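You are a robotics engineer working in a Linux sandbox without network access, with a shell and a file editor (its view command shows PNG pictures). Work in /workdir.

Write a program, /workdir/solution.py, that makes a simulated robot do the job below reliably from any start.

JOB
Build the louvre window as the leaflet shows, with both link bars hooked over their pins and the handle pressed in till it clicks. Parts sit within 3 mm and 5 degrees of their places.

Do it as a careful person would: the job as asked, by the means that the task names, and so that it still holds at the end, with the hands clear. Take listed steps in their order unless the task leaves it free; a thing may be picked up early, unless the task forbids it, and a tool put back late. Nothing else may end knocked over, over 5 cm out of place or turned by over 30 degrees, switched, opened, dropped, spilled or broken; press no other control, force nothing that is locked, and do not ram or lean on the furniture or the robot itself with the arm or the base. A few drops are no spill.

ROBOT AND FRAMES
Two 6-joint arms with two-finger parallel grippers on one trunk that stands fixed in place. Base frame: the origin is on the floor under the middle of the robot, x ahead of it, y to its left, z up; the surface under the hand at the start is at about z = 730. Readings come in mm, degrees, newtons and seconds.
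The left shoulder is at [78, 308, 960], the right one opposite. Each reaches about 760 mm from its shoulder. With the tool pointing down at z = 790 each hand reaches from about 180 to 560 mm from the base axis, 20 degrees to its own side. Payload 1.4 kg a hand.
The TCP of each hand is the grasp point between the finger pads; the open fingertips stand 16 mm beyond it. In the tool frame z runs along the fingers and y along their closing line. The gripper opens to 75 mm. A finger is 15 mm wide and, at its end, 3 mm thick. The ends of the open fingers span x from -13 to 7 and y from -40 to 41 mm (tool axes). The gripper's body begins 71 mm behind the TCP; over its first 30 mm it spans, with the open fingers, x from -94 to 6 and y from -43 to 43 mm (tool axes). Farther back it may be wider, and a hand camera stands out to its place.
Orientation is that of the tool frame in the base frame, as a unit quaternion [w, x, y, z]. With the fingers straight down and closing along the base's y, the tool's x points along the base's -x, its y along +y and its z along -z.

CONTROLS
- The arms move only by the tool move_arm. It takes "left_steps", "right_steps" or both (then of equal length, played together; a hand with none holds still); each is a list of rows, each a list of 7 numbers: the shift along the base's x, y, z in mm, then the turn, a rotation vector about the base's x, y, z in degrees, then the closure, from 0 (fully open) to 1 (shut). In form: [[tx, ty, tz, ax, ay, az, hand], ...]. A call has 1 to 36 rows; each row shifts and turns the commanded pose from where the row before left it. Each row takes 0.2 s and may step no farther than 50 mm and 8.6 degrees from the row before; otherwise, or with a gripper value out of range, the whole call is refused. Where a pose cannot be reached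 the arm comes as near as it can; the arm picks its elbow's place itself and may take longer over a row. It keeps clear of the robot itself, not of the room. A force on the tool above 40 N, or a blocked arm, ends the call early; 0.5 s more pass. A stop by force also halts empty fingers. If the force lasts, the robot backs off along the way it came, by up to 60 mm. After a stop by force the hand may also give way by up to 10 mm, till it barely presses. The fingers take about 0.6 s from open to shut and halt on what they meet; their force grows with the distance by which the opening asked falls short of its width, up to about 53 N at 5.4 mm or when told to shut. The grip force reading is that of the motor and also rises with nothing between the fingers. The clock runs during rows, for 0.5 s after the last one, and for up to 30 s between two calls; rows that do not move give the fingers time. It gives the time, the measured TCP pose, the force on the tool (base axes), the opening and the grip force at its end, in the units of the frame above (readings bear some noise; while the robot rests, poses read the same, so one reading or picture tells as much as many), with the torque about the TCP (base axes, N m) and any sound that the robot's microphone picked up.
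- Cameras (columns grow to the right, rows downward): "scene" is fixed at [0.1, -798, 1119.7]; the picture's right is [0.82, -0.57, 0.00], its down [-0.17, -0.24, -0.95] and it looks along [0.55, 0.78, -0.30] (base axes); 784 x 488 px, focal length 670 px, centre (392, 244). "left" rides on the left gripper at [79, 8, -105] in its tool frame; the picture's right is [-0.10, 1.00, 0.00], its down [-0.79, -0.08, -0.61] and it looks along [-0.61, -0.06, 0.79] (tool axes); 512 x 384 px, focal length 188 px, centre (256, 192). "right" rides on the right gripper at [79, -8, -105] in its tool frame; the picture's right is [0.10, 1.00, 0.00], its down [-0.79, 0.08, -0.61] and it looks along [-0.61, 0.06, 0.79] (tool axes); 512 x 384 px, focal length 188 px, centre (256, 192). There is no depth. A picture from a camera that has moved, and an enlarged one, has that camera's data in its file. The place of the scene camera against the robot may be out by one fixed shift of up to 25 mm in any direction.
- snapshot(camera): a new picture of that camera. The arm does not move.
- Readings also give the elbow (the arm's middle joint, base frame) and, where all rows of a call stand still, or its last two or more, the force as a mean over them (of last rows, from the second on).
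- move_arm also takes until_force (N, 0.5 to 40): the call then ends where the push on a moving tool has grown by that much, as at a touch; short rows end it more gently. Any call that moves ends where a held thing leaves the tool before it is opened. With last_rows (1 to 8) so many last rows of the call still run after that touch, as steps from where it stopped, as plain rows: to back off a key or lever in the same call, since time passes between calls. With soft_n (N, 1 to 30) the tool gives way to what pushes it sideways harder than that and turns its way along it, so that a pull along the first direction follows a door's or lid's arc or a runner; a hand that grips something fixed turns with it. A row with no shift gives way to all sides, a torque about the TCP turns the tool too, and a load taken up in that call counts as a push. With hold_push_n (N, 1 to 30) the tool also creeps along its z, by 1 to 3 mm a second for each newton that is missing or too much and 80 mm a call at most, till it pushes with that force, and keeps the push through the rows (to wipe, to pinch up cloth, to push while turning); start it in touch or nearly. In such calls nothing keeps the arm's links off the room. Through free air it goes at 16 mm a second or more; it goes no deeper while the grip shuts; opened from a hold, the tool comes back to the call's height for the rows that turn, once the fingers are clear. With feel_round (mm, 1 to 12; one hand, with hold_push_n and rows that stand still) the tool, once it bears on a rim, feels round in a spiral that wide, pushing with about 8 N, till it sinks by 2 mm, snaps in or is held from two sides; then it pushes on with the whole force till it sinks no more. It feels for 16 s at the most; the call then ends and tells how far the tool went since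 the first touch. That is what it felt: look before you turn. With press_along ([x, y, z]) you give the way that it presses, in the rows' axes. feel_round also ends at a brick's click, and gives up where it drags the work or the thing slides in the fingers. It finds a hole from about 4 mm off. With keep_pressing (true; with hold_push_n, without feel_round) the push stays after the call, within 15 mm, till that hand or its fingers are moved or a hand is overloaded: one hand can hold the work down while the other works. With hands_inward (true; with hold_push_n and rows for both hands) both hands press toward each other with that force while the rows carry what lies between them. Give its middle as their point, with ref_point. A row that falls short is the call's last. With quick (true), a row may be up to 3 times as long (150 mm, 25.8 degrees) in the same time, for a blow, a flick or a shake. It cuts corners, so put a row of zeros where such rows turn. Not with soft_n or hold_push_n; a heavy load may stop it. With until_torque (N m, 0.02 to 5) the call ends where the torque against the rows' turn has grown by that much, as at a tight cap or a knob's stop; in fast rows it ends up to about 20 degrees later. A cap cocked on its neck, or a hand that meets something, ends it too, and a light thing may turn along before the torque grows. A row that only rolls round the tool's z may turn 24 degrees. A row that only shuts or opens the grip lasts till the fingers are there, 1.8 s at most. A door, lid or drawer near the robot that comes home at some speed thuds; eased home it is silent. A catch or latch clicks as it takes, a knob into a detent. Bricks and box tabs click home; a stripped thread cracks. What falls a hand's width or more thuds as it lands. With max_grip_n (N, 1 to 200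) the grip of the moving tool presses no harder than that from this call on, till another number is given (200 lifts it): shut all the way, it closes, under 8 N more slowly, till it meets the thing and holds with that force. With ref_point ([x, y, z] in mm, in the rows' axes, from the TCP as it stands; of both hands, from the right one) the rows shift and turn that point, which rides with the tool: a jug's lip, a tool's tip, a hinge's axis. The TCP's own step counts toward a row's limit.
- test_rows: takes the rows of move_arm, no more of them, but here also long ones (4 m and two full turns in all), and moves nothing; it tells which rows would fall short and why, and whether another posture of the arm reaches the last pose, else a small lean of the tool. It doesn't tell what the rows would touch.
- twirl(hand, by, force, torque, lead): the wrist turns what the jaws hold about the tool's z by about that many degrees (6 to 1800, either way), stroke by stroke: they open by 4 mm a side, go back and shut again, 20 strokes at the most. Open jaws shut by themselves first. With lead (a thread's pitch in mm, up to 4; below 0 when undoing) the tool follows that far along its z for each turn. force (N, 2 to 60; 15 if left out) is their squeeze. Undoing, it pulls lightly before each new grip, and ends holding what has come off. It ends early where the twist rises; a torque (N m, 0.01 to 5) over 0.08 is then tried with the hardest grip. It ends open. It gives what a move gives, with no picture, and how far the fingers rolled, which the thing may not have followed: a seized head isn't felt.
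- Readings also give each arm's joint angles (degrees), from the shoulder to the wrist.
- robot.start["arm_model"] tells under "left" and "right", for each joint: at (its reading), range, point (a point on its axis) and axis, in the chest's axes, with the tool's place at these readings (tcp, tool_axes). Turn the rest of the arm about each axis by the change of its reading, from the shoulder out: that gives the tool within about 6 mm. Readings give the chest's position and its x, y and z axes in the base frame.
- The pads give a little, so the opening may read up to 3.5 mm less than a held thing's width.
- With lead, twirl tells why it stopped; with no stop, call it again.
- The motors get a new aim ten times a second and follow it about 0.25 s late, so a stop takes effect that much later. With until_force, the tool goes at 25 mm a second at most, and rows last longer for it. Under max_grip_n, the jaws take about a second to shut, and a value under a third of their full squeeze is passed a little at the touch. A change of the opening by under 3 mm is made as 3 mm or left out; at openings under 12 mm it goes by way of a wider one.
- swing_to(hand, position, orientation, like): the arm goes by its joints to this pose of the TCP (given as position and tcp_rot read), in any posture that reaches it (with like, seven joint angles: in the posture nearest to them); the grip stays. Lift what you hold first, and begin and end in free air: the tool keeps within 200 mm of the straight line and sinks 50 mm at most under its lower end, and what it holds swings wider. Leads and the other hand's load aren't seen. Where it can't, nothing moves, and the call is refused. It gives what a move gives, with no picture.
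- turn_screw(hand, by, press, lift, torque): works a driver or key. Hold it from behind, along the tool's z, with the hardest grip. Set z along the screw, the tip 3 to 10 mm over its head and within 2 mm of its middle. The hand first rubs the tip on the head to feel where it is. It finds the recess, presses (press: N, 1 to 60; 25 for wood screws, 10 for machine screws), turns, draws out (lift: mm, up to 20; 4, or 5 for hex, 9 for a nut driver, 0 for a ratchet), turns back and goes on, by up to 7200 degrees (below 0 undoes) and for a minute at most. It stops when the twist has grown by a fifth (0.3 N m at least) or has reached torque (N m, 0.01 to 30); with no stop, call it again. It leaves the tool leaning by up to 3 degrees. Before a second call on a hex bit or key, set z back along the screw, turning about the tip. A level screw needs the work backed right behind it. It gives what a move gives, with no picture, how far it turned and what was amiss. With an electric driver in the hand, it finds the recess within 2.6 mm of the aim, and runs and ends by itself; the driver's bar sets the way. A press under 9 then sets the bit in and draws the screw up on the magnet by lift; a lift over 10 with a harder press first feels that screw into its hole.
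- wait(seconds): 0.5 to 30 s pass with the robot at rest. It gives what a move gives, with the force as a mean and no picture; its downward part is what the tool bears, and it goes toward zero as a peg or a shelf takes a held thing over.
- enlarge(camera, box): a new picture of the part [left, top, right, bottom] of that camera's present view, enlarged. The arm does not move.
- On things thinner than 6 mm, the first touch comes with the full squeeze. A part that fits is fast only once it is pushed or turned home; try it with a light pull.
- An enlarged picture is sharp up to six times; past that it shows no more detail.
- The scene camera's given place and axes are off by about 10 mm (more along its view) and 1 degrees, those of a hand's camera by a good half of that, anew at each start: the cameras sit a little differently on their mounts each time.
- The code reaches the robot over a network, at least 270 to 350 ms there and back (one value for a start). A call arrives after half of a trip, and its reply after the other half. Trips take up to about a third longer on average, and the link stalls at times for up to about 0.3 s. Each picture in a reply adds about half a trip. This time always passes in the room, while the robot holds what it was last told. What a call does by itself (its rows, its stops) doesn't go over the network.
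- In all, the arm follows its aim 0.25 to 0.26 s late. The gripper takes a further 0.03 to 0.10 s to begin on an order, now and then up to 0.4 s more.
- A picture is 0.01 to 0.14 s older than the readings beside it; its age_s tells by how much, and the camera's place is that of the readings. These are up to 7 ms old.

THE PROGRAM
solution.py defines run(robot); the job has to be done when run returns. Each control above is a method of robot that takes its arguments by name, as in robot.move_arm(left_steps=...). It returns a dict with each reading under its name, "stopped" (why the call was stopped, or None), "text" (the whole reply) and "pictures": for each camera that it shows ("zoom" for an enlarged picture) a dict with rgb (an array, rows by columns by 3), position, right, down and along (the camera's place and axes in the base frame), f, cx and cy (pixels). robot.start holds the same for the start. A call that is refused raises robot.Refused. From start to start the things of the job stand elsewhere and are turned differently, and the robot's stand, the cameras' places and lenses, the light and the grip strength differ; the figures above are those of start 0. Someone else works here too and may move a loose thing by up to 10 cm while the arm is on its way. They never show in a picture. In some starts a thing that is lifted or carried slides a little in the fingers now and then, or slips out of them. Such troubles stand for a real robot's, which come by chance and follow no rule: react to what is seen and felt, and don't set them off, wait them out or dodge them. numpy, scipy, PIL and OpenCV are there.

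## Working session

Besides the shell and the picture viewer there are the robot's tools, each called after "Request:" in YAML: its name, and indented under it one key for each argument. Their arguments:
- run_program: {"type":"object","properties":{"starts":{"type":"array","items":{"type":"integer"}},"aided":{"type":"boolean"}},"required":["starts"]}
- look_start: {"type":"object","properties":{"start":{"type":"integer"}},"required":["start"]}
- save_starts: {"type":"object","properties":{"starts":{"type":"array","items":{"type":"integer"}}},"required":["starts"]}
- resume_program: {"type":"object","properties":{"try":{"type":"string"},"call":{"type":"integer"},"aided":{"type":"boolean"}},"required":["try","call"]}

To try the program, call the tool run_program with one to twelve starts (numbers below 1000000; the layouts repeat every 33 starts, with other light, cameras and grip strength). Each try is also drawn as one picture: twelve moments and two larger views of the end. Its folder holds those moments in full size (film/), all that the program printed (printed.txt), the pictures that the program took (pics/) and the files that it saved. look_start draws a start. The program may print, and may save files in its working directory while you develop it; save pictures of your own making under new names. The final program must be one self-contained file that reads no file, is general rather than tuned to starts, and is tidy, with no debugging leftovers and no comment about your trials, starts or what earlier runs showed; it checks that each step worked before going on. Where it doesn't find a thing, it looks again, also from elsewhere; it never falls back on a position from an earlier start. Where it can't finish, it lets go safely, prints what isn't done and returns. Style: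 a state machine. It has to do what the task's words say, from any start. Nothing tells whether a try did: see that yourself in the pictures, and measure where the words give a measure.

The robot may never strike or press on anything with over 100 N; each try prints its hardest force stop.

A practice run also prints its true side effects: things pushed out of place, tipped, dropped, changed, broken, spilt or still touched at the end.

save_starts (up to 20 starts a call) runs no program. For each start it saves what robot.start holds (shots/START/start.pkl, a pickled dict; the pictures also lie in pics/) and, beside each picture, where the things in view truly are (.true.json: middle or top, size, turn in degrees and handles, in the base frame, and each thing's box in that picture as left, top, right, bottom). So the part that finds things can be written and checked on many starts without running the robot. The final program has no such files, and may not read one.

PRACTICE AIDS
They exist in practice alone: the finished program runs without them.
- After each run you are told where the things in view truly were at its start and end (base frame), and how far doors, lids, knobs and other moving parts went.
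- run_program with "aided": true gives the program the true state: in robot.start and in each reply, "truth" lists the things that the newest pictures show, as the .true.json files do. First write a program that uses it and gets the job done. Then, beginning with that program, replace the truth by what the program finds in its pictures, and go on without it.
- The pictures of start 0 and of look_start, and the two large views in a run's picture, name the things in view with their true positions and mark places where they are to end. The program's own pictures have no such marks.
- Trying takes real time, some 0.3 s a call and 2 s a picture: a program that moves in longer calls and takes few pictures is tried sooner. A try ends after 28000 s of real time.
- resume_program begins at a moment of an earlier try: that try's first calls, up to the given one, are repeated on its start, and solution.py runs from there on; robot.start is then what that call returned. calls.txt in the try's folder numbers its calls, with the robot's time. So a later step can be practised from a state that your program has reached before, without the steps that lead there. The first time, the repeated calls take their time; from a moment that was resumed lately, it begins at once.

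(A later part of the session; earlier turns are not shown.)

```bash
cd /workdir; sed -n 151,433p src/d_vision.py
```

```text
        a, b, c = a[best], b[best], c[best]
        self.offset = offsets[2:-2][best[1]] + step / 2 * np.clip((a - c) / np.minimum(a - 2 * b + c, -1e-6), -1, 1)
        self.strength = np.where(merit[best] > 0, np.minimum(b / 12, 1), 0)

    def equations(self):
        """Normal equations for a nudge of the thing about the base's origin."""
        view = self.view
        local = (self.points - view.eye) @ view.T[:3, :3]
        pull = np.c_[self.normals, -np.sum(self.normals * local[:, :2], 1) / local[:, 2]] @ view.T[:3, :3].T
        J = np.c_[pull, np.radians(np.cross(self.points, pull))] * self.scale[:, None]
        share = self.weight * np.minimum(self.length / self.scale / 10, 1) / (0.4 ** 2 + (0.25 * self.scale) ** 2)
        weight = share * self.strength / (1 + (self.offset / (0.4 * self.reach)) ** 2) ** 2
        return J.T @ (J * weight[:, None]), J.T @ (weight * self.offset)

    def rater(self, width):
        """A function that rates poses near the thing's by the contrast across these edges, width pixels a side."""
        view, shape = self.view, self.thing.shape
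        image = view.unblocked(np.sqrt(cv2.GaussianBlur(view.image, (0, 0), 0.6 * width) + 4))
        across = np.c_[self.normals, 0 * self.scale] @ view.T[:3, :3].T @ self.thing.T[:3, :3]
        across *= width / self.scale[:, None]
        points = np.vstack([shape.points[self.index] + across, shape.points[self.index] - across])
        weights = self.weight * self.length / np.maximum(self.scale, 3) * np.where(self.rim, 1, 0.6)

        def rate(poses):
            one, two = np.split(view.probe(image, poses, points), 2, axis=1)
            contrast = np.nan_to_num(np.einsum("pnc,pnc->pn", one - two, one - two))
            return contrast / (contrast + 2.0) @ weights

        return rate

    def support(self):
        """The length of outline (mm) that has an edge right on it, and the whole length."""
        length = self.weight * self.length / self.scale * np.where(self.rim, 1, 0.5)
        on = np.exp(-self.offset ** 2 / (0.8 ** 2 + (0.5 * self.scale) ** 2)) * np.minimum(2 * self.strength, 1)
        return np.array([length @ on, length.sum()])


def about_origin(point):
    """Maps a nudge about a point to the same nudge about the base's origin."""
    A = np.eye(6)
    A[:3, 3:] = np.radians(np.cross(point, np.eye(3))).T
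    return A


class Belief:
    """Where a view or thing is thought to be, and how surely: doubts are along the axes given (or the base's).

    With an anchor, the belief rides along with that view, as a held part does with its hand's camera.
    """

    def __init__(self, item, doubt, axes=np.eye(3), anchor=None):
        self.item, self.anchor = item, anchor
        self.pivot = item.shape.centre if isinstance(item, Thing) else np.zeros(3)
        self.guess = (inv(anchor.T) if anchor else np.eye(4)) @ item.T @ shift(*self.pivot)
        axes = np.kron(np.eye(2), axes)
        self.weight = axes @ np.diag(1 / np.square(doubt)) @ axes.T

    @property
    def point(self):
        return put(self.item.T, self.pivot)

    def miss(self):
        return gap(self.item.T @ shift(*self.pivot), self.anchor.T @ self.guess if self.anchor else self.guess)


def adjust(views, things, beliefs, reaches, others=()):
    """Moves the views and things that have a belief till the things' edges lie on those in the pictures.

    Returns the outlines as they end. The others only hide things.
    """
    slot = {id(belief.item): slice(6 * k, 6 * k + 6) for k, belief in enumerate(beliefs)}
    images, outlines = {id(view): view.image for view in views}, []
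    for k, reach in enumerate([*reaches, reaches[-1]]):
        if k % 2 == 0:
            outlines = [Outline(view, thing, [*things, *others]) for view in views for thing in things]
            outlines = [outline for outline in outlines if len(outline.index) > 3]
        for outline in outlines:
            outline.project()
            outline.search(images[id(outline.view)], reach)
        if k == len(reaches) or not beliefs:
            break
        levers = {id(belief.item): about_origin(belief.point) for belief in beliefs}
        H, g = np.zeros((6 * len(beliefs),) * 2), np.zeros(6 * len(beliefs))
        for belief in beliefs:
            J = np.zeros((6, len(g)))
            J[:, slot[id(belief.item)]] = np.eye(6)
            if id(belief.anchor) in slot:
                J[:, slot[id(belief.anchor)]] = -about_origin(-belief.point) @ levers[id(belief.anchor)]
            H, g = H + J.T @ belief.weight @ J, g - J.T @ belief.weight @ belief.miss()
        for outline in outlines:
            J = np.zeros((6, len(g)))
            for item, sign in ((outline.thing, 1), (outline.view, -1)):
                if id(item) in slot:
                    J[:, slot[id(item)]] = sign * levers[id(item)]
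            A, b = outline.equations()
            H, g = H + J.T @ A @ J, g + J.T @ b
        step = np.linalg.solve(H, g)
        for belief in beliefs:
            belief.item.T = nudge(belief.item.T, step[slot[id(belief.item)]], belief.point)
    return outlines


def support(outlines, thing=None):
    """The share of a thing's outline that the pictures bear out, and the length (mm) they bear out."""
    on, whole = sum((o.support() for o in outlines if thing in (None, o.thing)), np.zeros(2))
    return on / max(whole, 20), on


def appraiser(views, shape, centre, width, by_colour=True):
    """A function that rates any poses of the shape by its colour and by the contrast over width mm across its edges."""
    images = []
    for view in views:
        blur = max(0.6 * width * view.f / norm(centre - view.eye), 0.6)
        colour = view.likeness(shape.colour) if by_colour else np.ones(view.blocked.shape)
        layers = np.dstack([np.sqrt(view.image[..., ::2] + 4), colour])
        images.append(view.unblocked(cv2.GaussianBlur(layers, (0, 0), blur)))
    points, across, outer = np.split(shape.aspects, [3, 6], axis=2)
    pairs = np.concatenate([points - width * across, points + width * across], 1)

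    def rate(poses):
        total, seen = 0, 0
        for view, image in zip(views, images):
            aspect = ((put(inv(poses), view.eye) - shape.centre) @ DIRECTIONS.T).argmax(1)
            step = np.subtract(*np.split(view.probe(image, poses, pairs[aspect]), 2, axis=1))
            contrast = step[..., 0] ** 2 + step[..., 1] ** 2
            edges = contrast / (contrast + 1.0) + 0.5 * step[..., 2] * outer[aspect, :, 0]
            colour = view.probe(image, poses, shape.spots)[..., 2]
            total = total + np.nan_to_num(edges).mean(1) + 1.5 * np.nan_to_num(colour - 1).mean(1)
            seen = seen + np.isfinite(edges).mean(1)
        return total / np.maximum(seen, 0.7 * min(len(views), 3)) - np.maximum(1 - seen, 0)

    return lambda poses: np.concatenate([rate(poses[k:k + 4000]) for k in range(0, len(poses), 4000)])


def tint(views, colour, poses, points):
    """For each pose, how well the points show the colour: the mean over the views, less where few views see them."""
    values = np.array([view.probe(view.unblocked(view.likeness(colour)), poses, points) for view in views])
    return (np.nansum(values, 0) / np.maximum(np.isfinite(values).sum(0), min(len(views), 2))).mean(1)


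def hunt(score, views, shape, seeds, reach, doubt, random, rounds=20, width=40, keep=8):
    """Improves the seed poses by ever smaller random nudges; returns the poses and their scores, best first.

    A nudge moves the shape by about reach mm as the views see it, and by no more than the doubt: six sizes along
    and about the base's axes, or six nudges.
    """
    moved = put(nudge(seeds[:, None], np.eye(7, 6, -1), put(seeds, shape.centre)[:, None]), shape.corners)
    H = np.linalg.inv(doubt.T @ doubt) if np.ndim(doubt) == 2 else np.diag(1 / np.square(doubt))
    for view in views:
        rays = moved - view.eye
        J = ((unit(rays[:, 1:]) - unit(rays[:, :1])) * norm(rays[:, :1])[..., None]).reshape(len(seeds), 6, -1)
        H = H + J @ np.swapaxes(J, 1, 2) / (8 * len(views) * reach ** 2)
    best, merits, spreads = seeds, score(seeds), np.swapaxes(np.linalg.cholesky(np.linalg.inv(H)), 1, 2)
    for k in range(rounds):
        steps = random.normal(size=(len(best), width, 6)) @ spreads * 0.2 ** (k / rounds)
        steps *= random.uniform(0.15, 1, (len(best), width, 1))
        trials = nudge(best[:, None], steps, put(best, shape.centre)[:, None])
        scores = score(trials.reshape(-1, 4, 4)).reshape(len(best), width)
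        rows, picks = np.arange(len(best)), scores.argmax(1)
        best = np.where((scores[rows, picks] > merits)[:, None, None], trials[rows, picks], best)
        merits = np.maximum(merits, scores[rows, picks])
        order = np.argsort(-merits)[:max(keep, int(0.87 * len(best)))]
        best, merits, spreads = best[order], merits[order], spreads[order]
    return best, merits


def resting(shape, poses):
    """Rates poses by how likely it is that the shape has come to rest in them."""
    balls = carry(poses, shape.balls[::len(shape.balls) // 40 + 1])
    height = (balls[..., 2] - balls[..., 3]).min(-1) - TABLE
    return -(np.minimum(height + 2, 0) / 12) ** 2 - np.clip(height - 2, 0, 60) / 400


def tumbled(views, shape, low, high, solids, random):
    """Poses in which a long, dark thing may lie in a part of the table, judged by colour alone."""
    spots = shift(*grid(*(np.arange(a, b, 7) for a, b in zip(low, high)), TABLE + np.arange(7, 72, 8)))
    merit = tint(views, shape.colour, spots, np.zeros((1, 3)))
    spots, merit = spots[merit > 0.6], merit[merit > 0.6]
    for thing in solids:
        merit[thing.distance(spots[:, :3, 3]) < 2] = 0
    spots = spots[np.argsort(-merit)[:np.count_nonzero(merit)]]
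    cells = np.unique(spots[:, :2, 3] // 42, axis=0, return_inverse=True)[1].ravel()
    rank = np.cumsum(np.eye(cells.max(initial=0) + 1, dtype=int)[cells], 0)[np.arange(len(cells)), cells]
    spots = spots[rank <= 70][:1800]
    yaw, pitch = grid(np.arange(0, 180, 12), (-55, -32, -14, 0, 14, 32, 55))
    lines = (spots[:, None] @ np.vstack([turn("z", yaw) @ turn("y", 90 + pitch), [np.eye(4)]])).reshape(-1, 4, 4)
    half, middle = np.ptp(shape.spots[:, 2]) / 2, np.median(shape.spots, 0)
    lines = lines[lines[:, 2, 3] - half * np.abs(lines[:, 2, 2]) > TABLE]
    merit = tint(views, shape.colour, lines, block([0], [0], np.linspace(-half, half, 7)))
    lines = random.permutation(lines[np.argsort(-merit)[:min(8000, np.sum(merit > 0.6))]])[:1400]
    flip, roll = grid((0, 180), np.arange(0, 360, 45))
    return (lines[:, None] @ turn("x", flip) @ turn("z", roll) @ shift(*-middle)).reshape(-1, 4, 4)


def strewn(shape, low, high, random, count=120000):
    """Poses in which a flat thing may stand, lie or lean in a part of the table."""
    leaning = random.random(count) < 0.4
    roll = np.where(leaning, random.uniform(0, 180, count), random.choice([0, 90, 90], count))
    poses = (shift(*random.uniform(low, high, (count, 2)).T, 0) @ turn("z", random.uniform(0, 360, count))
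             @ turn("y", leaning * random.normal(0, 12, count)) @ turn("x", roll) @ shift(*-shape.centre))
    height = np.where(roll == 0, 6, random.choice([0, 0, 0, FRAME_TOP], count))
    return shift(0, 0, TABLE + height - put(poses, shape.corners)[..., 2].min(1)) @ poses


def search(views, shape, seeds, doubt, widths, limit, least, random, prior=lambda poses: 0, by_colour=True):
    """Up to so many things of the shape, found from the seeds; what one covers is left out for the next."""
    found = []
    while len(found) < limit and len(seeds):
        rest, poses, centre = [view.without(found) for view in views], seeds, put(seeds, shape.centre).mean(0)
        for stage, width in enumerate(widths, 1):
            rate = appraiser(rest, shape, centre, width, by_colour)
            scores = rate(poses) + prior(poses)
            if stage == 1:
                seeds = seeds[np.argsort(-scores)[:6 * len(seeds) // 10 + 1]]
            poses = distinct(poses, scores, 48 // stage, 2 * width, shape.radius / 2)
            poses, scores = hunt(lambda poses: rate(poses) + prior(poses), views, shape, poses, 2.5 * width, doubt,
                                 random, 12, 30, 48 // (stage + 1))
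        new, fill = [], np.c_[shape.spots, np.zeros(len(shape.spots))] if shape.balls is None else shape.balls
        for T, score in zip(poses, scores):
            if score > max(least, scores[0] - 0.25) and len(found + new) < limit and all(
                    thing.clearance(carry(T, fill)) > (15 if thing in new else -3) for thing in found + new):
                new.append(Thing(shape, T))
                new[-1].score = score  #DEV
        for thing in new:
            seeds = seeds[thing.distance(put(seeds, shape.spots[::4])).min(1, initial=9) > min(shape.radius / 8 - 7, 8)]
        found += new
        if not new:
            break
    return found


def register(view, things, doubt, random, others=()):
    """Sets a view's pose by things whose places are known; returns their outlines."""
    outlines = [Outline(view, thing, [*things, *others]) for thing in things]
    outlines = [outline for outline in outlines if len(outline.index) > 10]
    if outlines:
        first, worlds = outlines[0].thing, nudge(np.eye(4), random.normal(size=(1500, 6)) * doubt, view.eye)
        for size, count in ((2.5, 24), (1.2, 6)):
            raters = [(outline.rater(max(size * np.median(outline.scale), 0.9)), outline.thing) for outline in outlines]

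            def score(poses):
                slip = norm(gap(first.T @ inv(poses) @ view.T, view.T) / doubt)
                return sum(rate(poses @ inv(first.T) @ thing.T) for rate, thing in raters) / (1 + 0.012 * slip ** 2)

            seeds = (worlds @ first.T)[np.argsort(-score(worlds @ first.T))[:count]]
            worlds = hunt(score, [view], first.shape, seeds, 2 * size, 2 * doubt, random, 12, 24, 6)[0] @ inv(first.T)
        view.T = inv(worlds[0]) @ view.T
    return adjust([view], things, [Belief(view, doubt)], (2, 2, 1.5, 1.5), others)


def refit(views, part, doubt, random, axes=np.eye(3), others=()):
    """Sets a part's pose, which is known but for the doubt (along the axes); returns its outlines."""
    shape, spread = part.shape, np.diag(doubt) @ np.kron(np.eye(2), axes.T)
    belief, start, trials = Belief(part, doubt, axes), part.T @ shift(*shape.centre), []

    def prior(poses):
        return -0.012 * norm(gap(poses @ shift(*shape.centre), start) @ np.linalg.inv(spread)) ** 2

    poses = nudge(part.T, random.normal(size=(2500, 6)) * random.uniform(0, 1.5, (2500, 1)) @ spread, part.centre)
    for width, count in ((1.6, 32), (0.8, 12)):
        rate = appraiser(views, shape, part.centre, width, by_colour=shape is not BAR)
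        poses = distinct(poses, rate(poses) + prior(poses), count, 2 * width, shape.radius / 2)
        poses, scores = hunt(lambda poses: rate(poses) + prior(poses), views, shape, poses, 2.5 * width, spread, random,
                             12, 30, 2 * count // 3)
    for part.T in [*distinct(poses, scores, 4, 2, shape.radius / 2), part.T]:
        outlines = adjust(views, [part], [belief], (1.5, 1.5, 1, 1), others)
        trials.append((support(outlines)[0] + 0.3 * rate(part.T[None])[0] + 0.8 * prior(part.T), part.T, outlines))
    _, part.T, outlines = max(trials, key=lambda trial: trial[0])
    return outlines


def distinct(poses, scores, count, apart, lever=100.0):
    """The best poses, each at least so far from the better ones; a turn counts as its way at this lever."""
    order = np.argsort(-scores)[:200 * count]
    poses = poses[order]
    marks = np.c_[poses[:, :3, 3], poses[:, :3, :3].reshape(-1, 9) * lever / np.sqrt(2)]
    free, chosen = np.ones(len(poses), bool), []
    while free.any() and len(chosen) < count:
        chosen.append(free.argmax())
        free &= norm(marks - marks[chosen[-1]]) > apart
    return poses[chosen]
```

```bash
cd /workdir; cat src/e_motion.py
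```

```text
# ---------------------------------------------------------------- calibration

class Calibration:
    """Finds the arms' errors from all sightings of the fingers and of landmarks that lie flat on the table."""

    DOUBT = np.r_[1, 0.4, 0.6, 2.5, 2, 2.8, 0.4, 0.6, 9, 2.5, 2.5, 0.45, 0.45, 3.5, 3.5, 6, 0.35, 0.35, 0.35]
    USUAL = np.array([20.0, 25, 100, 50, 90, 0])
    SCATTER = np.array([0.7, 0.7, 0.7, 0.12, 0.12, 0.12])
    FLAT = np.eye(6)[[0, 1, 5]]

    def __init__(self, arms):
        self.arms, self.landmarks = arms, []
        self.sightings = {arm: [] for arm in arms}

    def add(self, outline, on_hand=False):
        """Notes where a camera stood, in the axes of the thing that it saw."""
        view, thing = outline.view, outline.thing
        if not on_hand and thing not in self.landmarks:
            self.landmarks.append(thing)
        A, b = outline.equations()
        lever = about_origin(view.eye) @ np.kron(np.eye(2), thing.T[:3, :3])
        H, g = lever.T @ A @ lever, -lever.T @ b
        soften = np.linalg.inv(np.eye(6) + H * (self.SCATTER * (0.4 if on_hand else 1)) ** 2)
        H = soften @ H + np.diag([1e-3] * 3 + [1e-2] * 3)
        seen = nudge(inv(thing.T) @ view.T, np.linalg.solve(H, soften @ g))
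        landmark = -1 if on_hand else self.landmarks.index(thing)
        self.sightings[view.arm].append((view.motors, seen, np.linalg.cholesky((H + H.T) / 2).T, landmark))

    def misses(self, x):
        """Weighted misses for each row of x: both arms' errors, then a nudge for each landmark.

        Besides the sightings it counts that the fingertips usually lie within some mm of where they are read.
        """
        marks = nudge(np.array([thing.T for thing in self.landmarks]), x[:, 38:].reshape(len(x), -1, 3) @ self.FLAT)
        out = []
        for k, arm in enumerate(self.arms):
            errors = x[:, None, 19 * k:19 * k + 19]
            usual = arm.fk(self.USUAL + arm.deflection(self.USUAL, errors), arm.base(errors))
            out.append(gap(usual, arm.fk(self.USUAL, arm.drawn_base)) * [0.3, 0.17, 0.3, 0, 0, 0])
            if self.sightings[arm]:
                motors, seen, weights, landmark = map(np.array, zip(*self.sightings[arm]))
                cameras = np.where(landmark[:, None, None] < 0, arm.mount(errors),
                                   inv(marks)[:, landmark] @ arm.camera(motors, errors))
                out.append(np.einsum("nij,xnj->xni", weights, gap(cameras, seen)))
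        return np.concatenate(out, 1)

    def solve(self):
        prior = np.diag(1 / np.r_[self.DOUBT, self.DOUBT, [200, 200, 50] * len(self.landmarks)] ** 2)
        for _ in range(3):
            x = np.concatenate([arm.errors for arm in self.arms] + [np.zeros(3 * len(self.landmarks))])
            misses = self.misses(x + 0.001 * np.eye(len(x) + 1, len(x), -1))
            trust = (1 + np.sum(misses[0] ** 2, 1, keepdims=True) / 25) ** -0.5
            J, r = ((misses[1:] - misses[0]) * trust).reshape(len(x), -1).T / 0.001, (misses[0] * trust).ravel()
            x -= np.linalg.solve(J.T @ J + prior, J.T @ r + prior @ x)
            for k, arm in enumerate(self.arms):
                arm.errors = x[19 * k:19 * k + 19]
            for thing, step in zip(self.landmarks, x[38:].reshape(-1, 3)):
                thing.T = nudge(thing.T, step @ self.FLAT)
        self.cov, self.chi = np.linalg.inv(J.T @ J + prior), np.sum(misses[0] ** 2, 1)  #DEV


# ---------------------------------------------------------------- moving and looking

ROW_MM, ROW_DEGREES = 38.0, 7.0
CEILING = 1300.0
LEAST_STEP = np.array([0.08, 0.1, 0.1, 0.15, 0.2, 0.2])
REST = np.array([-20.0, 5, 108, 67, 90, 0])
JOINT_COST = np.array([1.3, 1.3, 1.1, 1.0, 1.0, 0.9])
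PLATFORM = Shape([block((-1, 1), (-1, 1), (TABLE / PLATFORM_CORNER[2], 1)) * PLATFORM_CORNER - TABLE * UP,
                  block((-150, 30), (-60, 60), (0, 600))], 400)


def between(balls, others):
    """The least distance from each set of balls to the other balls."""
    flat = balls.reshape(-1, 4)
    low, high = (others[:, :3] - others[:, 3:]).min(0), (others[:, :3] + others[:, 3:]).max(0)
    near = np.maximum(low - flat[:, :3], flat[:, :3] - high).max(1) < flat[:, 3] + 60
    room = np.full(len(flat), 60.0)
    if near.any():
        room[near] = (cdist(flat[near, :3], others[:, :3]) - others[:, 3]).min(1) - flat[near, 3]
    return room.reshape(balls.shape[:-1]).min(-1)


def fill(path, step):
    """The joint path with points put in, so that no joint moves by more than step between two."""
    legs = [np.linspace(a, b, int(np.abs(b - a).max() / step) + 2)[1:] for a, b in zip(path[:-1], path[1:])]
    return np.vstack([path[0], *legs])


class Body:
    """The robot as a whole: takes pictures, and moves the arms clear of the things that it knows of."""

    def __init__(self, robot):
        self.robot = robot
        self.left, self.right = self.arms = [Arm(side, robot.start) for side in ("left", "right")]
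        self.things = []
        self.random = np.random.default_rng(0)
        self.clicks = 0

    def other(self, arm):
        return self.right if arm is self.left else self.left

    # -- room

    def balls(self, arm, q=None, opening=None, load=True):
        """The arm as balls, with the part that it holds."""
        q = arm.q if q is None else q
        balls = arm.balls(q, arm.opening if opening is None else opening)
        if load and arm.held:
            balls = np.concatenate([balls, carry(arm.fk(q) @ arm.grip, arm.held.shape.balls)], -2)
        return balls

    def apart(self, balls, skip=(), most=30.0):
        """The least distance from each set of balls to the things on the table, up to a bound."""
        return np.min([thing.clearance(balls, most) for thing in self.things if thing not in skip], 0)

    def clearance(self, balls, skip=(), most=30.0):
        """The same, with the table and the cloths that hang above it."""
        room = np.minimum(balls[..., 2] - balls[..., 3] - TABLE, CEILING - balls[..., 2] - balls[..., 3]).min(-1)
        return np.minimum(room, self.apart(balls, skip, most))

    def room(self, arm, q, others, opening=None):
        """Clearance of the arm at these joint angles; the other arm counts as 12 mm thicker than it is."""
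        balls = self.balls(arm, q, opening)
        return np.min([self.clearance(balls), between(balls, others) - 12, arm.own_room(q, balls)], 0)

    def route(self, arm, goal, others, opening=None, margin=14.0):
        """A short, free joint path to the goal, or None: a road map whose edges are checked when needed."""
        ends = np.array([arm.q, goal])
        ends_room = self.room(arm, ends, others, opening)
        if ends_room[1] < -2:
            dbg.log("goal blocked", arm.side, ends_room, self.clearance(self.balls(arm, goal, opening)))  #DEV
            return None

        def is_free(a, b):
            q = fill([a, b], 2.0)
            tools = arm.fk(np.vstack([q, ends]))[:, :3, 3]
            needed = np.minimum((ends_room - 2 + 0.25 * cdist(tools[:-2], tools[-2:])).min(1), margin)
            return all((self.room(arm, q[k::3], others, opening) >= needed[k::3]).all() for k in range(min(3, len(q))))

        if is_free(*ends):
            return ends
        tools = arm.fk(ends)
        lifts = [shift(0, 0, h) @ tools for h in (40, 90, 150)] + [tools @ shift(0, 0, -h) for h in (50, 110)]
        mix = self.random.uniform(-0.1, 1.1, (500, 6))
        strays = ends[0] + mix * (ends[1] - ends[0]) + self.random.normal(0, 14, (500, 6))
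        nodes = np.vstack([REST, arm.ik(np.vstack(lifts)), strays])
        nodes = nodes[arm.room(nodes) > 2][:260]
        nodes = np.vstack([ends, nodes[self.room(arm, nodes, others, opening) > margin][:90]])
        cost, checked = cdist(nodes * JOINT_COST, nodes * JOINT_COST) + 10, set()
        for _ in range(250):
            lengths, before = dijkstra(cost, indices=0, return_predecessors=True)
            if np.isinf(lengths[1]):
                break
            chain = [1]
            while chain[0]:
                chain.insert(0, before[chain[0]])
            for edge in zip(chain[:-1], chain[1:]):
                if edge not in checked and not is_free(*nodes[list(edge)]):
                    cost[edge] = cost[edge[::-1]] = np.inf
                    break
                checked.add(edge)
            else:
                return nodes[chain]
        dbg.log("no route", arm.side, ends_room, len(nodes), ends)  #DEV
        return None

    # -- moving

    @staticmethod
    def pace(arm, path, speed):
        """The joint path cut into rows of at most speed mm, eased in and out."""
        q = fill(path, 1.0)
        tools = arm.fk(q)
        steps = gap(tools[1:], tools[:-1])
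        spin = np.maximum(norm(steps[:, 3:]), np.abs(np.diff(q, axis=0)).max(1))
        way = np.r_[0, np.cumsum(np.maximum(norm(steps[:, :3]) / speed, spin / min(ROW_DEGREES, speed / 2)) + 1e-9)]
        count = int(np.ceil(way[-1] + 0.9))
        strides = np.r_[0.55, np.ones(count - 2), 0.55] if count > 2 else np.ones(count)
        marks = np.cumsum(strides) / strides.sum() * way[-1]
        return np.stack([np.interp(marks, way, column) for column in q.T], -1)

    def call(self, method, **arguments):
        reply = getattr(self.robot, method)(**arguments)
        if "left_position" in reply:
            for arm in self.arms:
                arm.read(reply)
        dbg.called(method, reply)  #DEV
        self.clicks += bool(re.search("snap|click", str(reply.get("heard"))))
        return reply

    def send(self, aims, rest=0):
        """Plays the arms' motor aims, a row for each; tells whether all rows were run."""
        rows, passed = {}, {}
        for arm, series in aims.items():
            tools, rows[arm], passed[arm] = arm.fk(np.vstack([arm.aim, series]), arm.drawn_base), [], [arm.aim]
            for step, aim in zip(gap(tools[1:], tools[:-1]), series):
                parts = int(max(norm(step[:3]) / 49.5, norm(step[3:]) / 8.5)) + 1
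                rows[arm] += [[*map(float, step / parts), arm.closure]] * parts
                passed[arm] += list(np.linspace(passed[arm][-1], aim, parts + 1)[1:])
            arm.aim = series[-1]
        count = max(map(len, rows.values())) + rest
        for arm in rows:
            rows[arm] += [[0.0] * 6 + [arm.closure]] * (count - len(rows[arm]))
        for k in range(0, count, 36):
            reply = self.call("move_arm", **{arm.side + "_steps": rows[arm][k:k + 36] for arm in rows})
            short = re.search(r"out of reach.*?row (\d+)", reply["text"])
            if reply["stopped"] or short:
                dbg.log("CUT", reply["stopped"], [l for l in reply["text"].splitlines() if "out of reach" in l])  #DEV
                for arm in rows:
                    last = [arm.motors] if reply["stopped"] else passed[arm][:k + int(short[1]) + 1][-2:]
                    arm.aim = np.clip(arm.motors, np.min(last, 0), np.max(last, 0))
                return False
        return True

    def follow(self, plans, rest=0, trust=0.35):
        """Moves the arms through rows of true joint angles; each aim leads its joint by that joint's friction.

        In free air, a joint that slid to its end tells where its aim really is; trust is the share taken over.
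        """
        aims, ends = {}, {}
        for arm, rows in plans.items():
            motors, aim, slid, aims[arm] = arm.motors, arm.aim, np.zeros(6), []
            for q in rows:
                step = q - arm.deflection(q) - motors
                onward = step * slid > 0
                moves = onward | (np.abs(step) > LEAST_STEP)
                slid = np.where(moves, slid * onward + step, slid)
                motors = motors + step * moves
                aim = np.where(moves, motors + arm.friction(q) * np.sign(step), aim)
                aims[arm].append(aim)
            ends[arm] = motors, np.abs(slid) > 0.25
        done = self.send({arm: np.array(series) for arm, series in aims.items()}, rest)
        dbg.moved(self, plans, done)  #DEV
        if any(arm.held and arm.opening < SHUT for arm in self.arms):
            raise Setback("the part has slipped out")
        if not done:
            raise Setback("an arm was stopped on its way")
        for arm, (motors, telling) in ends.items():
            arm.aim = arm.aim + trust * np.clip(arm.motors - motors, -1.5, 1.5) * telling

    def ways(self, goals):
        """Rows that take the arms to their goals, in an order in which they can go one after the other; or None."""
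        for order in itertools.permutations(goals):
            plans, at = {}, {}
            for arm in order:
                other, opening = self.other(arm), arm.opening if arm.held else FULL_OPENING * (1 - arm.closure)
                path = self.route(arm, goals[arm], self.balls(other, at.get(other)), opening)
                if path is None:
                    break
                plans[arm], at[arm] = self.pace(arm, path, ROW_MM), goals[arm]
            else:
                return plans
        return None

    def travel(self, goals):
        """Takes one or both arms to joint goals through free air; where they bar each other, by way of their rests."""
        aside = {arm: REST for arm in self.arms}
        for _ in range(4):
            plans = self.ways(goals) or self.ways(aside)
            if plans is None:
                break
            for some in [plans] if self.keep_apart(plans) else [{arm: plans[arm]} for arm in plans]:
                self.follow(some)
            if all(np.abs(arm.q - q).max() < 4 for arm, q in goals.items()):
                return
        raise Setback("there is no free way for the arms")

    def keep_apart(self, plans):
        if len(plans) < 2:
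            return True
        count = max(map(len, plans.values()))
        one, two = (self.balls(arm, rows[np.minimum(np.arange(count), len(rows) - 1)]) for arm, rows in plans.items())
        return min(between(a, b) for a, b in zip(one, two)) > 30

    def line(self, arm, *poses):
        """Joint angles along straight lines through tool poses."""
        lines = []
        for start, goal in zip(poses, poses[1:]):
            step = gap(goal, start)
            count = int(max(norm(step[:3]) / 6, norm(step[3:]) / 3)) + 2
            lines.append(arm.ik(nudge(start, np.linspace(0, 1, count)[:, None] * step), margin=-1.5))
        if np.isnan(np.vstack(lines)).any():
            raise Setback(f"the {arm.side} hand can't go straight to where it should")
        return np.vstack(lines)

    def glide(self, arm, *goals, speed=15.0, trust=0.35):
        """Moves the tool along straight lines through the poses."""
        self.follow({arm: self.pace(arm, self.line(arm, arm.tool, *goals), speed)}, trust=trust)

    def settle(self, arm, goal, way, within, points=np.zeros((1, 3))):
        """Comes to a pose in free air along a way, with all joints sliding to the last.

        It tries again while points that ride with the tool miss their places.
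        """
        q, before = self.line(arm, goal, shift(*(-8 * way)) @ goal)[[0, -1]]
        run_up = np.copysign(np.maximum(np.abs(before - q), 0.5), before - q + 0.05)
        for _ in range(4):
            rows = self.pace(arm, self.line(arm, arm.tool, arm.fk(q + run_up)), 15)
            self.follow({arm: np.vstack([rows, q + np.outer([0.65, 0.35, 0.12, 0], run_up)])}, trust=0.65)
            miss = put(arm.tool, points) - put(goal, points)
            if norm(miss - 0.65 * np.outer(miss @ way, way)).max() < within:
                return

    def bear_down(self, arm, goal, force, point):
        """Moves to a pose while pushing down with a force at a point, and eases off again."""
        q = self.pace(arm, self.line(arm, arm.tool, goal), 10)
        leads = arm.yielding(q, -force * UP, put(arm.fk(q) @ inv(arm.tool), point))
        rising = np.linspace(arm.q, q[0] + leads[0], 3 + int(force / 5))[1:]
        self.follow({arm: np.vstack([rising, q + leads])}, rest=1, trust=0)
        self.send({arm: np.linspace(arm.aim, arm.motors, 3 + int(force / 10))[1:]})

    def set_fingers(self, arm, opening):
        arm.closure = float(np.clip(1 - opening / FULL_OPENING, 0, 1))
        self.send({arm: arm.aim[None]})

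    # -- looking

    def look(self, arm, points=None, margin=12.0):
        """A picture from a hand's camera: its whole view, or the part that holds the points, with a margin (mm)."""
        if points is None:
            picture = self.call("snapshot", camera=arm.side)["pictures"][arm.side]
        else:
            whole = arm.lens
            size, local = np.array(whole["rgb"].shape[1::-1]), put(inv(arm.camera(arm.motors)), points)
            depth = np.maximum(local[:, 2:], 30)
            pixels, rim = local[:, :2] / depth * whole["f"] + [whole["cx"], whole["cy"]], margin * whole["f"] / depth
            low, high = np.clip([(pixels - rim).min(0), (pixels + rim).max(0)], 0, size)
            span = size * np.clip(((high - low) / size).max(), 1 / 6, 1)
            corner = np.clip((low + high - span) / 2, 0, size - span)
            box = [int(edge) for edge in np.r_[corner, corner + span].round()]
            picture = self.call("enlarge", camera=arm.side, box=box)["pictures"]["zoom"]
        view = View(picture, arm, np.vstack([self.balls(each, load=False) for each in self.arms]))
        dbg.seen(view)  #DEV
        return view

    def vantage(self, arm, points, distances, cost, others, skip=()):
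        """Joint angles from which the arm's camera has a free sight of the points, or None.

        cost(directions, q) rates the directions from the points to the camera; a degree of travel counts 1.
        """
        count, target = 16000, points.mean(0)
        rise = np.arcsin(self.random.uniform(0.45, 1, count))
        azimuth, roll = self.random.uniform(-np.pi, np.pi, (2, count))
        directions = np.c_[np.cos(rise) * np.cos(azimuth), np.cos(rise) * np.sin(azimuth), np.sin(rise)]
        eyes = target + directions * self.random.uniform(*distances, (count, 1))
        rays = np.c_[self.random.uniform(-0.55, 0.55, count), self.random.uniform(-0.55, -0.25, count), np.ones(count)]
        cameras = heading(-directions, np.c_[np.cos(roll), np.sin(roll), 0 * roll], eyes) @ inv(heading(rays, [1, 0, 0]))
        q = arm.ik(cameras @ inv(arm.mount()), margin=5)
        directions, eyes, cameras, q = (each[np.isfinite(q[:, 0])] for each in (directions, eyes, cameras, q))
        local = put(inv(cameras), points)
        u, v = np.abs(local[..., 0] / local[..., 2]), local[..., 1] / local[..., 2]
        lost = np.maximum(np.maximum(u - 1.25, -0.95 - v), v + 0.1 - 0.3 * np.maximum(u - 0.35, 0))
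        costs = norm((q - arm.q) * JOINT_COST) + cost(directions, q) + 1500 * np.clip(lost, 0, 0.3).mean(1)
        for batch in np.array_split(np.argsort(costs)[:600], 15):
            for k in batch[self.room(arm, q[batch], others) > 20] if len(batch) else ():
                sight = beads(target + 45 * directions[k], eyes[k], 4, 8)
                if self.clearance(sight, skip) > 0 and between(sight, others) > 15:
                    return q[k]
        return None
```

```bash
cd /workdir; cat src/f_scene.py
```

```text
# ---------------------------------------------------------------- finding things

WORKPLACE = np.array([400.0, 50.0, TABLE + 30])
UNKNOWN = Shape([block((150, 900), (-900, 900), (0, 125)), block((500, 900), (-900, 900), (0, 190)),
                 block((570, 900), (-900, 900), (0, 270))], 900)
LOW_THINGS = Shape([block((150, 900), (-900, 900), (0, 110))], 900)
OUTSKIRTS = Shape([block((150, 900), (-900, -600), (0, 110)), block((150, 900), (580, 900), (0, 110)),
                   block((660, 900), (360, 900), (0, 270)), block((840, 900), (-900, 900), (0, 400))], 900)
FLAT_DOUBT = np.array([15, 15, 0.01, 0.01, 0.01, 8])
SURE = 0.62


def levelled(T):
    """The nearest pose that stands flat on the table."""
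    return heading(UP, T[:3, 0], [*T[:2, 3], TABLE])


class Scene(Body):
    """Finds the frame and the parts, and keeps track of them."""

    def __init__(self, robot):
        super().__init__(robot)
        self.forget()

    def forget(self):
        """Starts with nothing known of the table, and keeps the arms above all that may be on it."""
        self.frame, self.tray, self.unknown = None, None, Thing(UNKNOWN, shift(0, 0, TABLE))
        self.things = [Thing(PLATFORM, shift(0, 0, TABLE)), self.unknown, Thing(OUTSKIRTS, shift(0, 0, TABLE))]
        self.calibration, self.wide_views = Calibration(self.arms), []

    def loose(self, shape):
        return [thing for thing in self.things if thing.shape is shape and thing.seat is None]

    def seated(self):
        return [thing for thing in self.things if thing.seat is not None]

    def move_frame(self, T):
        self.frame.T = T
        for part in self.seated():
            part.T = T @ part.seat

    def solids(self):
        """The things that pictures show as modelled, held ones included."""
        things = self.things + [arm.held for arm in self.arms if arm.held]
        return [thing for thing in things if thing.shape not in (UNKNOWN, LOW_THINGS, OUTSKIRTS, *RACKS.values())]

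    def visit(self, wishes):
        """Takes arms to where they see points: {arm: (points, distances, cost of the directions and joint angles)}."""
        goals = {arm: REST for arm in self.arms if arm not in wishes}
        for arm, wish in wishes.items():
            other = self.other(arm)
            q = np.array([0.0, 0, 90, 80, 90, 0]) if other in wishes and other not in goals else goals.get(other)
            goals[arm] = self.vantage(arm, *wish, self.balls(other, q), skip=[self.unknown])
            if goals[arm] is None:
                raise Setback(f"the {arm.side} hand finds no place to look from")
        self.travel(goals)

    def tour(self, points, distances, count):
        """Takes arms, one stop after the other, to see their points from directions far apart: {arm: points}."""
        earlier = {arm: [] for arm in points}

        def cost(arm):
            return lambda directions, q: 200 * (1 - directions[:, 2]) - 320 * np.minimum(
                cdist(directions, [-UP, *earlier[arm]]).min(1), 0.75)

        for _ in range(count):
            self.visit({arm: (points[arm], distances, cost(arm)) for arm in points})
            for arm in points:
                earlier[arm].append(unit(arm.camera(arm.motors)[:3, 3] - points[arm].mean(0)))
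            yield

    # -- the frame

    def match_frame(self, view, seeds):
        """The frame as one picture shows it, allowing for a camera that is some degrees off; sets the view's pose."""
        light = view.unblocked(np.log(cv2.GaussianBlur(view.image[..., 2], (0, 0), 1.2) + 12))

        def score(poses):
            bright, dark = np.split(view.probe(light, poses, FRAME_MARKS), 2, axis=1)
            contrast = np.clip(np.nan_to_num(bright - dark), -0.2, 0.35 * FRAME_WEIGHTS ** 0.7) @ FRAME_WEIGHTS ** 0.7
            tilt = np.degrees(norm(poses[:, :2, 2]))
            sunk = put(inv(poses), view.eye)[:, 2] - (view.eye[2] - TABLE)
            return contrast - (tilt / 5) ** 2 - (sunk / 20) ** 2

        poses, scores = seeds, score(seeds)
        for count, reach in ((150, 14), (30, 7)):
            poses = distinct(poses, scores, count, reach)
            poses, scores = hunt(score, [view], FRAME, poses, reach, [40, 40, 30, 8, 8, 8], self.random, keep=20)
        trials = []
        for T in distinct(poses, scores, 3, 15):
            rate = Outline(view, Thing(FRAME, T)).rater(1.3)
            poses, scores = hunt(lambda poses: 10 * score(poses) + rate(poses), [view], FRAME, np.array([T] * 12),
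                                 6, [20, 20, 20, 4, 4, 4], self.random, width=20, keep=4)
            trials.append((scores[0], poses[0]))
        T = max(trials, key=lambda trial: trial[0])[1]
        level = levelled(T)
        view.T = level @ inv(T) @ view.T
        adjust([view], [Thing(FRAME, level)], [Belief(view, [15, 15, 15, 3, 3, 3])], (2, 2, 2, 1.5))
        dbg.log("match", [int(t[0]) for t in trials])  #DEV
        return level

    def find_frame(self, view):
        """Looks for the frame anywhere in front of the robot; the brass bush tells which way round it lies.

        Returns its pose, either way round, or None.
        """
        view.T = view.arm.camera(view.motors)
        x, y, yaw = grid(np.arange(-180, 181, 12), np.arange(-240, 241, 12), np.arange(0, 180, 5))
        frame = Thing(FRAME, self.match_frame(view, shift(WORKPLACE[0] + x, WORKPLACE[1] + y, TABLE) @ turn("z", yaw)))
        share, length = support(adjust([view], [frame], [], (2,)))
        spots = [put(frame.T @ turn("z", yaw), rod("z", BUSH, [(FRAME_TOP + 5, 5)], 8)) for yaw in (0, 180)]
        colours = [sample(view.image, view.pixels(spot)).mean(0) + 5 for spot in spots]
        brass = [np.log(green / blue) for _, green, blue in colours]
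        dbg.log("frame", share, length, brass, frame.T[:3, 3])  #DEV
        if share < 0.62 or length < 1100:
            return None
        if abs(brass[0] - brass[1]) > 0.3 and view.shows(spots[np.argmax(brass)]).all():
            self.frame = Thing(FRAME, frame.T @ turn("z", 180 * np.argmax(brass)))
            self.frame.merit = 1.0
            self.things.append(self.frame)
        return frame.T

    def orient(self, view, landmarks, rough=False):
        """Sets a view's pose by things whose places are known, and returns their outlines.

        A rough search, for the frame, allows for a camera that is some centimetres off.
        """
        view.T = view.arm.camera(view.motors)
        if rough:
            slips = self.random.normal(size=(6000, 6)) * [15, 15, 12, 4, 4, 4]
            view.T = self.frame.T @ inv(self.match_frame(view, nudge(self.frame.T, slips, view.eye))) @ view.T
        return register(view, landmarks, (2 if rough else 4) * CAMERA_DOUBT, self.random, self.solids())

    def sight(self, view, landmark, rough=False):
        """Calibrates with a view of a landmark; tells whether the landmark was seen well enough for that."""
        outlines = self.orient(view, [landmark], rough)
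        share, length = support(outlines)
        dbg.log("sight", view.arm.side, view.n, "%.2f %d" % (share, length), gap(view.T, view.arm.camera(view.motors)))  #DEV
        if share < 0.66 or length < 4.5 * landmark.shape.radius:
            return False
        self.calibration.add(outlines[0])
        self.calibration.solve()
        return True

    def sight_fingers(self, arm):
        """Finds how the camera sits on the hand from a picture of the open fingers."""
        tips = Thing(fingertips(arm.opening), np.eye(4))
        view = self.look(arm, put(arm.tool, np.vstack(tips.shape.solids)))
        view.T, view.blocked[:] = arm.mount(), 9999
        rate = Outline(view, tips).rater(1.5)
        poses, _ = hunt(rate, [view], tips.shape, np.array([tips.T] * 10), 2.5, [3, 3, 4, 0.4, 0.4, 0.4], self.random)
        view.T = inv(poses[0]) @ view.T
        outlines = adjust([view], [tips], [Belief(view, [2, 2, 2, 0.3, 0.3, 0.3])], (1, 1, 0.7, 0.7))
        dbg.log("fingers", arm.side, support(outlines), gap(view.T, arm.mount()))  #DEV
        if support(outlines)[0] > 0.7:
            self.calibration.add(outlines[0], on_hand=True)
            self.calibration.solve()

    def locate_frame(self):
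        """Finds the frame, and calibrates both arms by seeing it in many postures."""
        def wish(arm, points, distances, x, y):
            earlier = np.array([arm.q] + [sighting[0] for sighting in self.calibration.sightings[arm]])
            return points, distances, lambda directions, q: (220 * norm(directions - unit([x, -y * arm.sign, 0.85]))
                                                             - 2 * np.minimum(cdist(q, earlier).min(1), 85) * bool(self.frame))

        points = WORKPLACE + block((-170, 170), (-200, 200), [0])
        for lean in [(-0.1, 0.45), (0.1, 0.7), (-0.4, 0.45), (0, 0.2)] * 3:
            distances = (300, 400) if self.frame else (380, 460)
            self.visit({arm: wish(arm, points, distances, *lean) for arm in (self.right, self.left)})
            views = [self.look(arm) for arm in (self.right, self.left)]
            self.wide_views += views
            for view in views:
                T = self.frame.T if self.frame else self.find_frame(view)
                if T is not None:
                    points = put(T, block((-140, 140), (-140, 140), [FRAME_TOP]))
            if self.frame:
                for view in views:
                    self.sight(view, self.frame, rough=True) or self.sight(view, self.frame, rough=True)
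                if min(map(len, self.calibration.sightings.values())) >= 4:
                    return
        raise Setback("the frame can't be seen well enough")

    # -- the parts

    def refresh(self, views):
        for view in views:
            view.T = view.arm.camera(view.motors)
        return views

    def find_standing(self, views, shape, xs, ys, yaws, limit, least, widths, height=0.0, doubt=FLAT_DOUBT):
        """Things that stand upright, at about a known height, anywhere in a part of the table."""
        x, y, yaw = grid(xs, ys, yaws)
        seeds = shift(x, y, TABLE + height) @ turn("z", yaw)
        merit = tint(views, shape.colour, seeds, shape.spots)
        seeds = seeds[np.argsort(-merit)[:8000]]
        for thing in self.solids():
            seeds = seeds[thing.distance(put(seeds, shape.spots[::3])).min(1, initial=9) > 0]

        def prior(poses):
            return -((poses[:, 2, 3] - TABLE - height) / 25) ** 2 - 3 * (1 - poses[:, 2, 2])

        found = search(views, shape, seeds, doubt, widths, limit, least, self.random, prior)
        dbg.log("standing", shape.colour, [(gap(t.T, shift(0, 0, 0)), round(float(t.score), 2)) for t in found])  #DEV
        self.things += found
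        return found

    def find_strays(self, views, shape, low, high, limit):
        """Parts that lie any way up in a part of the table; they replace those that were known there."""
        old = [part for part in self.loose(shape) if (low < part.centre[:2]).all() and (part.centre[:2] < high).all()]
        self.things = [thing for thing in self.things if thing not in old]
        known = [thing for thing in self.solids() if thing.shape.colour in (shape.colour, "pale") or thing.shape is PLATFORM]
        rest = [view.without(known) for view in views]
        if shape.colour == "dark":
            seeds, widths = tumbled(rest, shape, low, high, self.solids(), self.random), (3, 1.5)
        else:
            seeds, widths = strewn(shape, low, high, self.random), (5, 2.5, 1.2)
        found = search(rest, shape, seeds, [10, 10, 8, 20, 20, 20], widths, limit + 1, 0.45, self.random,
                       lambda poses: resting(shape, poses), by_colour=shape is not BAR)
        beliefs = [Belief(view, CAMERA_DOUBT) for view in views] + [Belief(part, [3, 3, 3, 8, 8, 8]) for part in found]
        outlines = adjust(views, found, beliefs, (2, 2, 1.5, 1.5), self.solids())
        for part in found:
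            part.merit = support(outlines, part)[0] * min(1, support(outlines, part)[1] / (6 * shape.radius))
            for earlier in old:
                if norm(earlier.centre - part.centre) < 25 and part.merit > 0.4:
                    part.merit, part.failures = max(part.merit, min(earlier.merit + 0.12, SURE)), earlier.failures
            dbg.log("stray", part.centre, "%.2f %.2f %d" % (part.score, *support(outlines, part)), part.T[2, :3])  #DEV
        self.things += sorted((part for part in found if part.merit > 0.4), key=lambda part: -part.merit)[:limit]
        dbg.fit("strays", outlines, None, None)  #DEV

    def find_racked(self, views, shape, limit):
        """Slats or bars that stand on edge in their rack."""
        self.things = [thing for thing in self.things if thing not in self.loose(shape)]
        side = 1 if shape is SLAT else -1
        found = self.find_standing(views, shape, np.arange(260, 640, 12), side * np.arange(0, 580, 4), np.arange(-21, 22, 3),
                                   limit, 0.3, (4, 3, 1.5), 6.0, [15, 15, 2, 4, 1, 5])
        for thing in found:
            thing.merit = 1.0
        self.things += [Thing(RACKS[shape], levelled(part.T)) for part in found]

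    def find_handle(self, views):
        """The handle, where it stands in the tray's boss."""
        stand = self.tray.T @ shift(*BOSS, 6)
        seeds = nudge(stand, self.random.normal(size=(300, 6)) * [1, 1, 1, 4, 4, 0])
        for handle in search(views, HANDLE, seeds, [2, 2, 1, 4, 4, 0.1], (2.5, 1.2), 1, 0.3, self.random,
                             lambda poses: -np.sum((gap(poses, stand) / [10, 10, 10, 30, 30, 99]) ** 2, -1)):
            dbg.log("handle", gap(handle.T, stand), handle.score)  #DEV
            handle.merit = 1.0
            self.things.append(handle)

    def survey(self):
        """Looks over the table on both sides of the frame and notes all that is on it."""
        near, far = block((170, 480), (-540, -40), [TABLE + 15]), block((440, 780), (-520, -60), [TABLE + 15])
        rack = block((260, 620), (110, 470), [TABLE + 70])
        views = {arm: [] for arm in self.arms}
        for _ in self.tour({self.right: near, self.left: rack}, (340, 420), 3):
            for arm, points in ((self.right, near), (self.left, rack)):
                self.wide_views.append(self.look(arm))
                self.sight(self.wide_views[-1], self.frame)
                views[arm].append(self.look(arm, points))
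            views[self.right].append(self.look(self.right, far))
        self.things.remove(self.unknown)
        self.find_standing(self.refresh(self.wide_views), LEAFLET, np.arange(460, 860, 25), np.arange(-900, 400, 25),
                           np.arange(-16, 17, 8), 2, 0.33, (14, 6), doubt=FLAT_DOUBT * [2, 2, 1, 1, 1, 1])
        self.things.append(self.unknown)
        self.unknown.shape = LOW_THINGS
        for _ in self.tour({self.right: far}, (290, 380), 2):
            views[self.right].append(self.look(self.right, far))
        self.things.remove(self.unknown)
        self.find_racked(self.refresh(views[self.left]), SLAT, 3)
        views = self.refresh(views[self.right])
        for self.tray in self.find_standing(views, TRAY, np.arange(260, 640, 14), np.arange(-450, 0, 14),
                                            np.arange(0, 360, 10), 1, 0.3, (5, 2)):
            for view in views:
                self.sight(view, self.tray)
            self.find_handle(self.refresh(views))
        self.find_racked(views, BAR, 2)
        self.find_strays(views, CLIP, np.array([180, -580]), np.array([800, 20]), 6)

    def inspect(self, shape, centre, reach, limit):
        """Looks from three sides for parts of a shape around a point on the table."""
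        arm = self.left if centre[1] > 60 else self.right
        points = block((-reach, reach), (-reach, reach), [0]) + [*centre[:2], TABLE + 15]
        views = [self.look(arm, points) for _ in self.tour({arm: points}, (130 + reach, 210 + reach), 3)]
        self.find_strays(views, shape, centre[:2] - reach, centre[:2] + reach, limit)

    def relocate_frame(self):
        """Finds the frame again after it has been moved, with all that is seated in it."""
        points = put(self.frame.T, block((-200, 200), (-200, 200), [FRAME_TOP]))
        x, y, yaw = grid(np.arange(-120, 121, 8), np.arange(-120, 121, 8), np.arange(-40, 41, 4))
        for arm in self.arms:
            for _ in self.tour({arm: points}, (380, 460), 2):
                view = self.look(arm)
                level = self.match_frame(view, self.frame.T @ shift(x, y, 0) @ turn("z", yaw))
                T = arm.camera(arm.motors) @ inv(view.T) @ level
                if support(adjust([view], [Thing(FRAME, level)], [], (2,)))[0] > 0.5:
                    self.move_frame(levelled(T))
                    self.frame.merit = 1.0
                    return
        raise Setback("the frame can't be found again")
```

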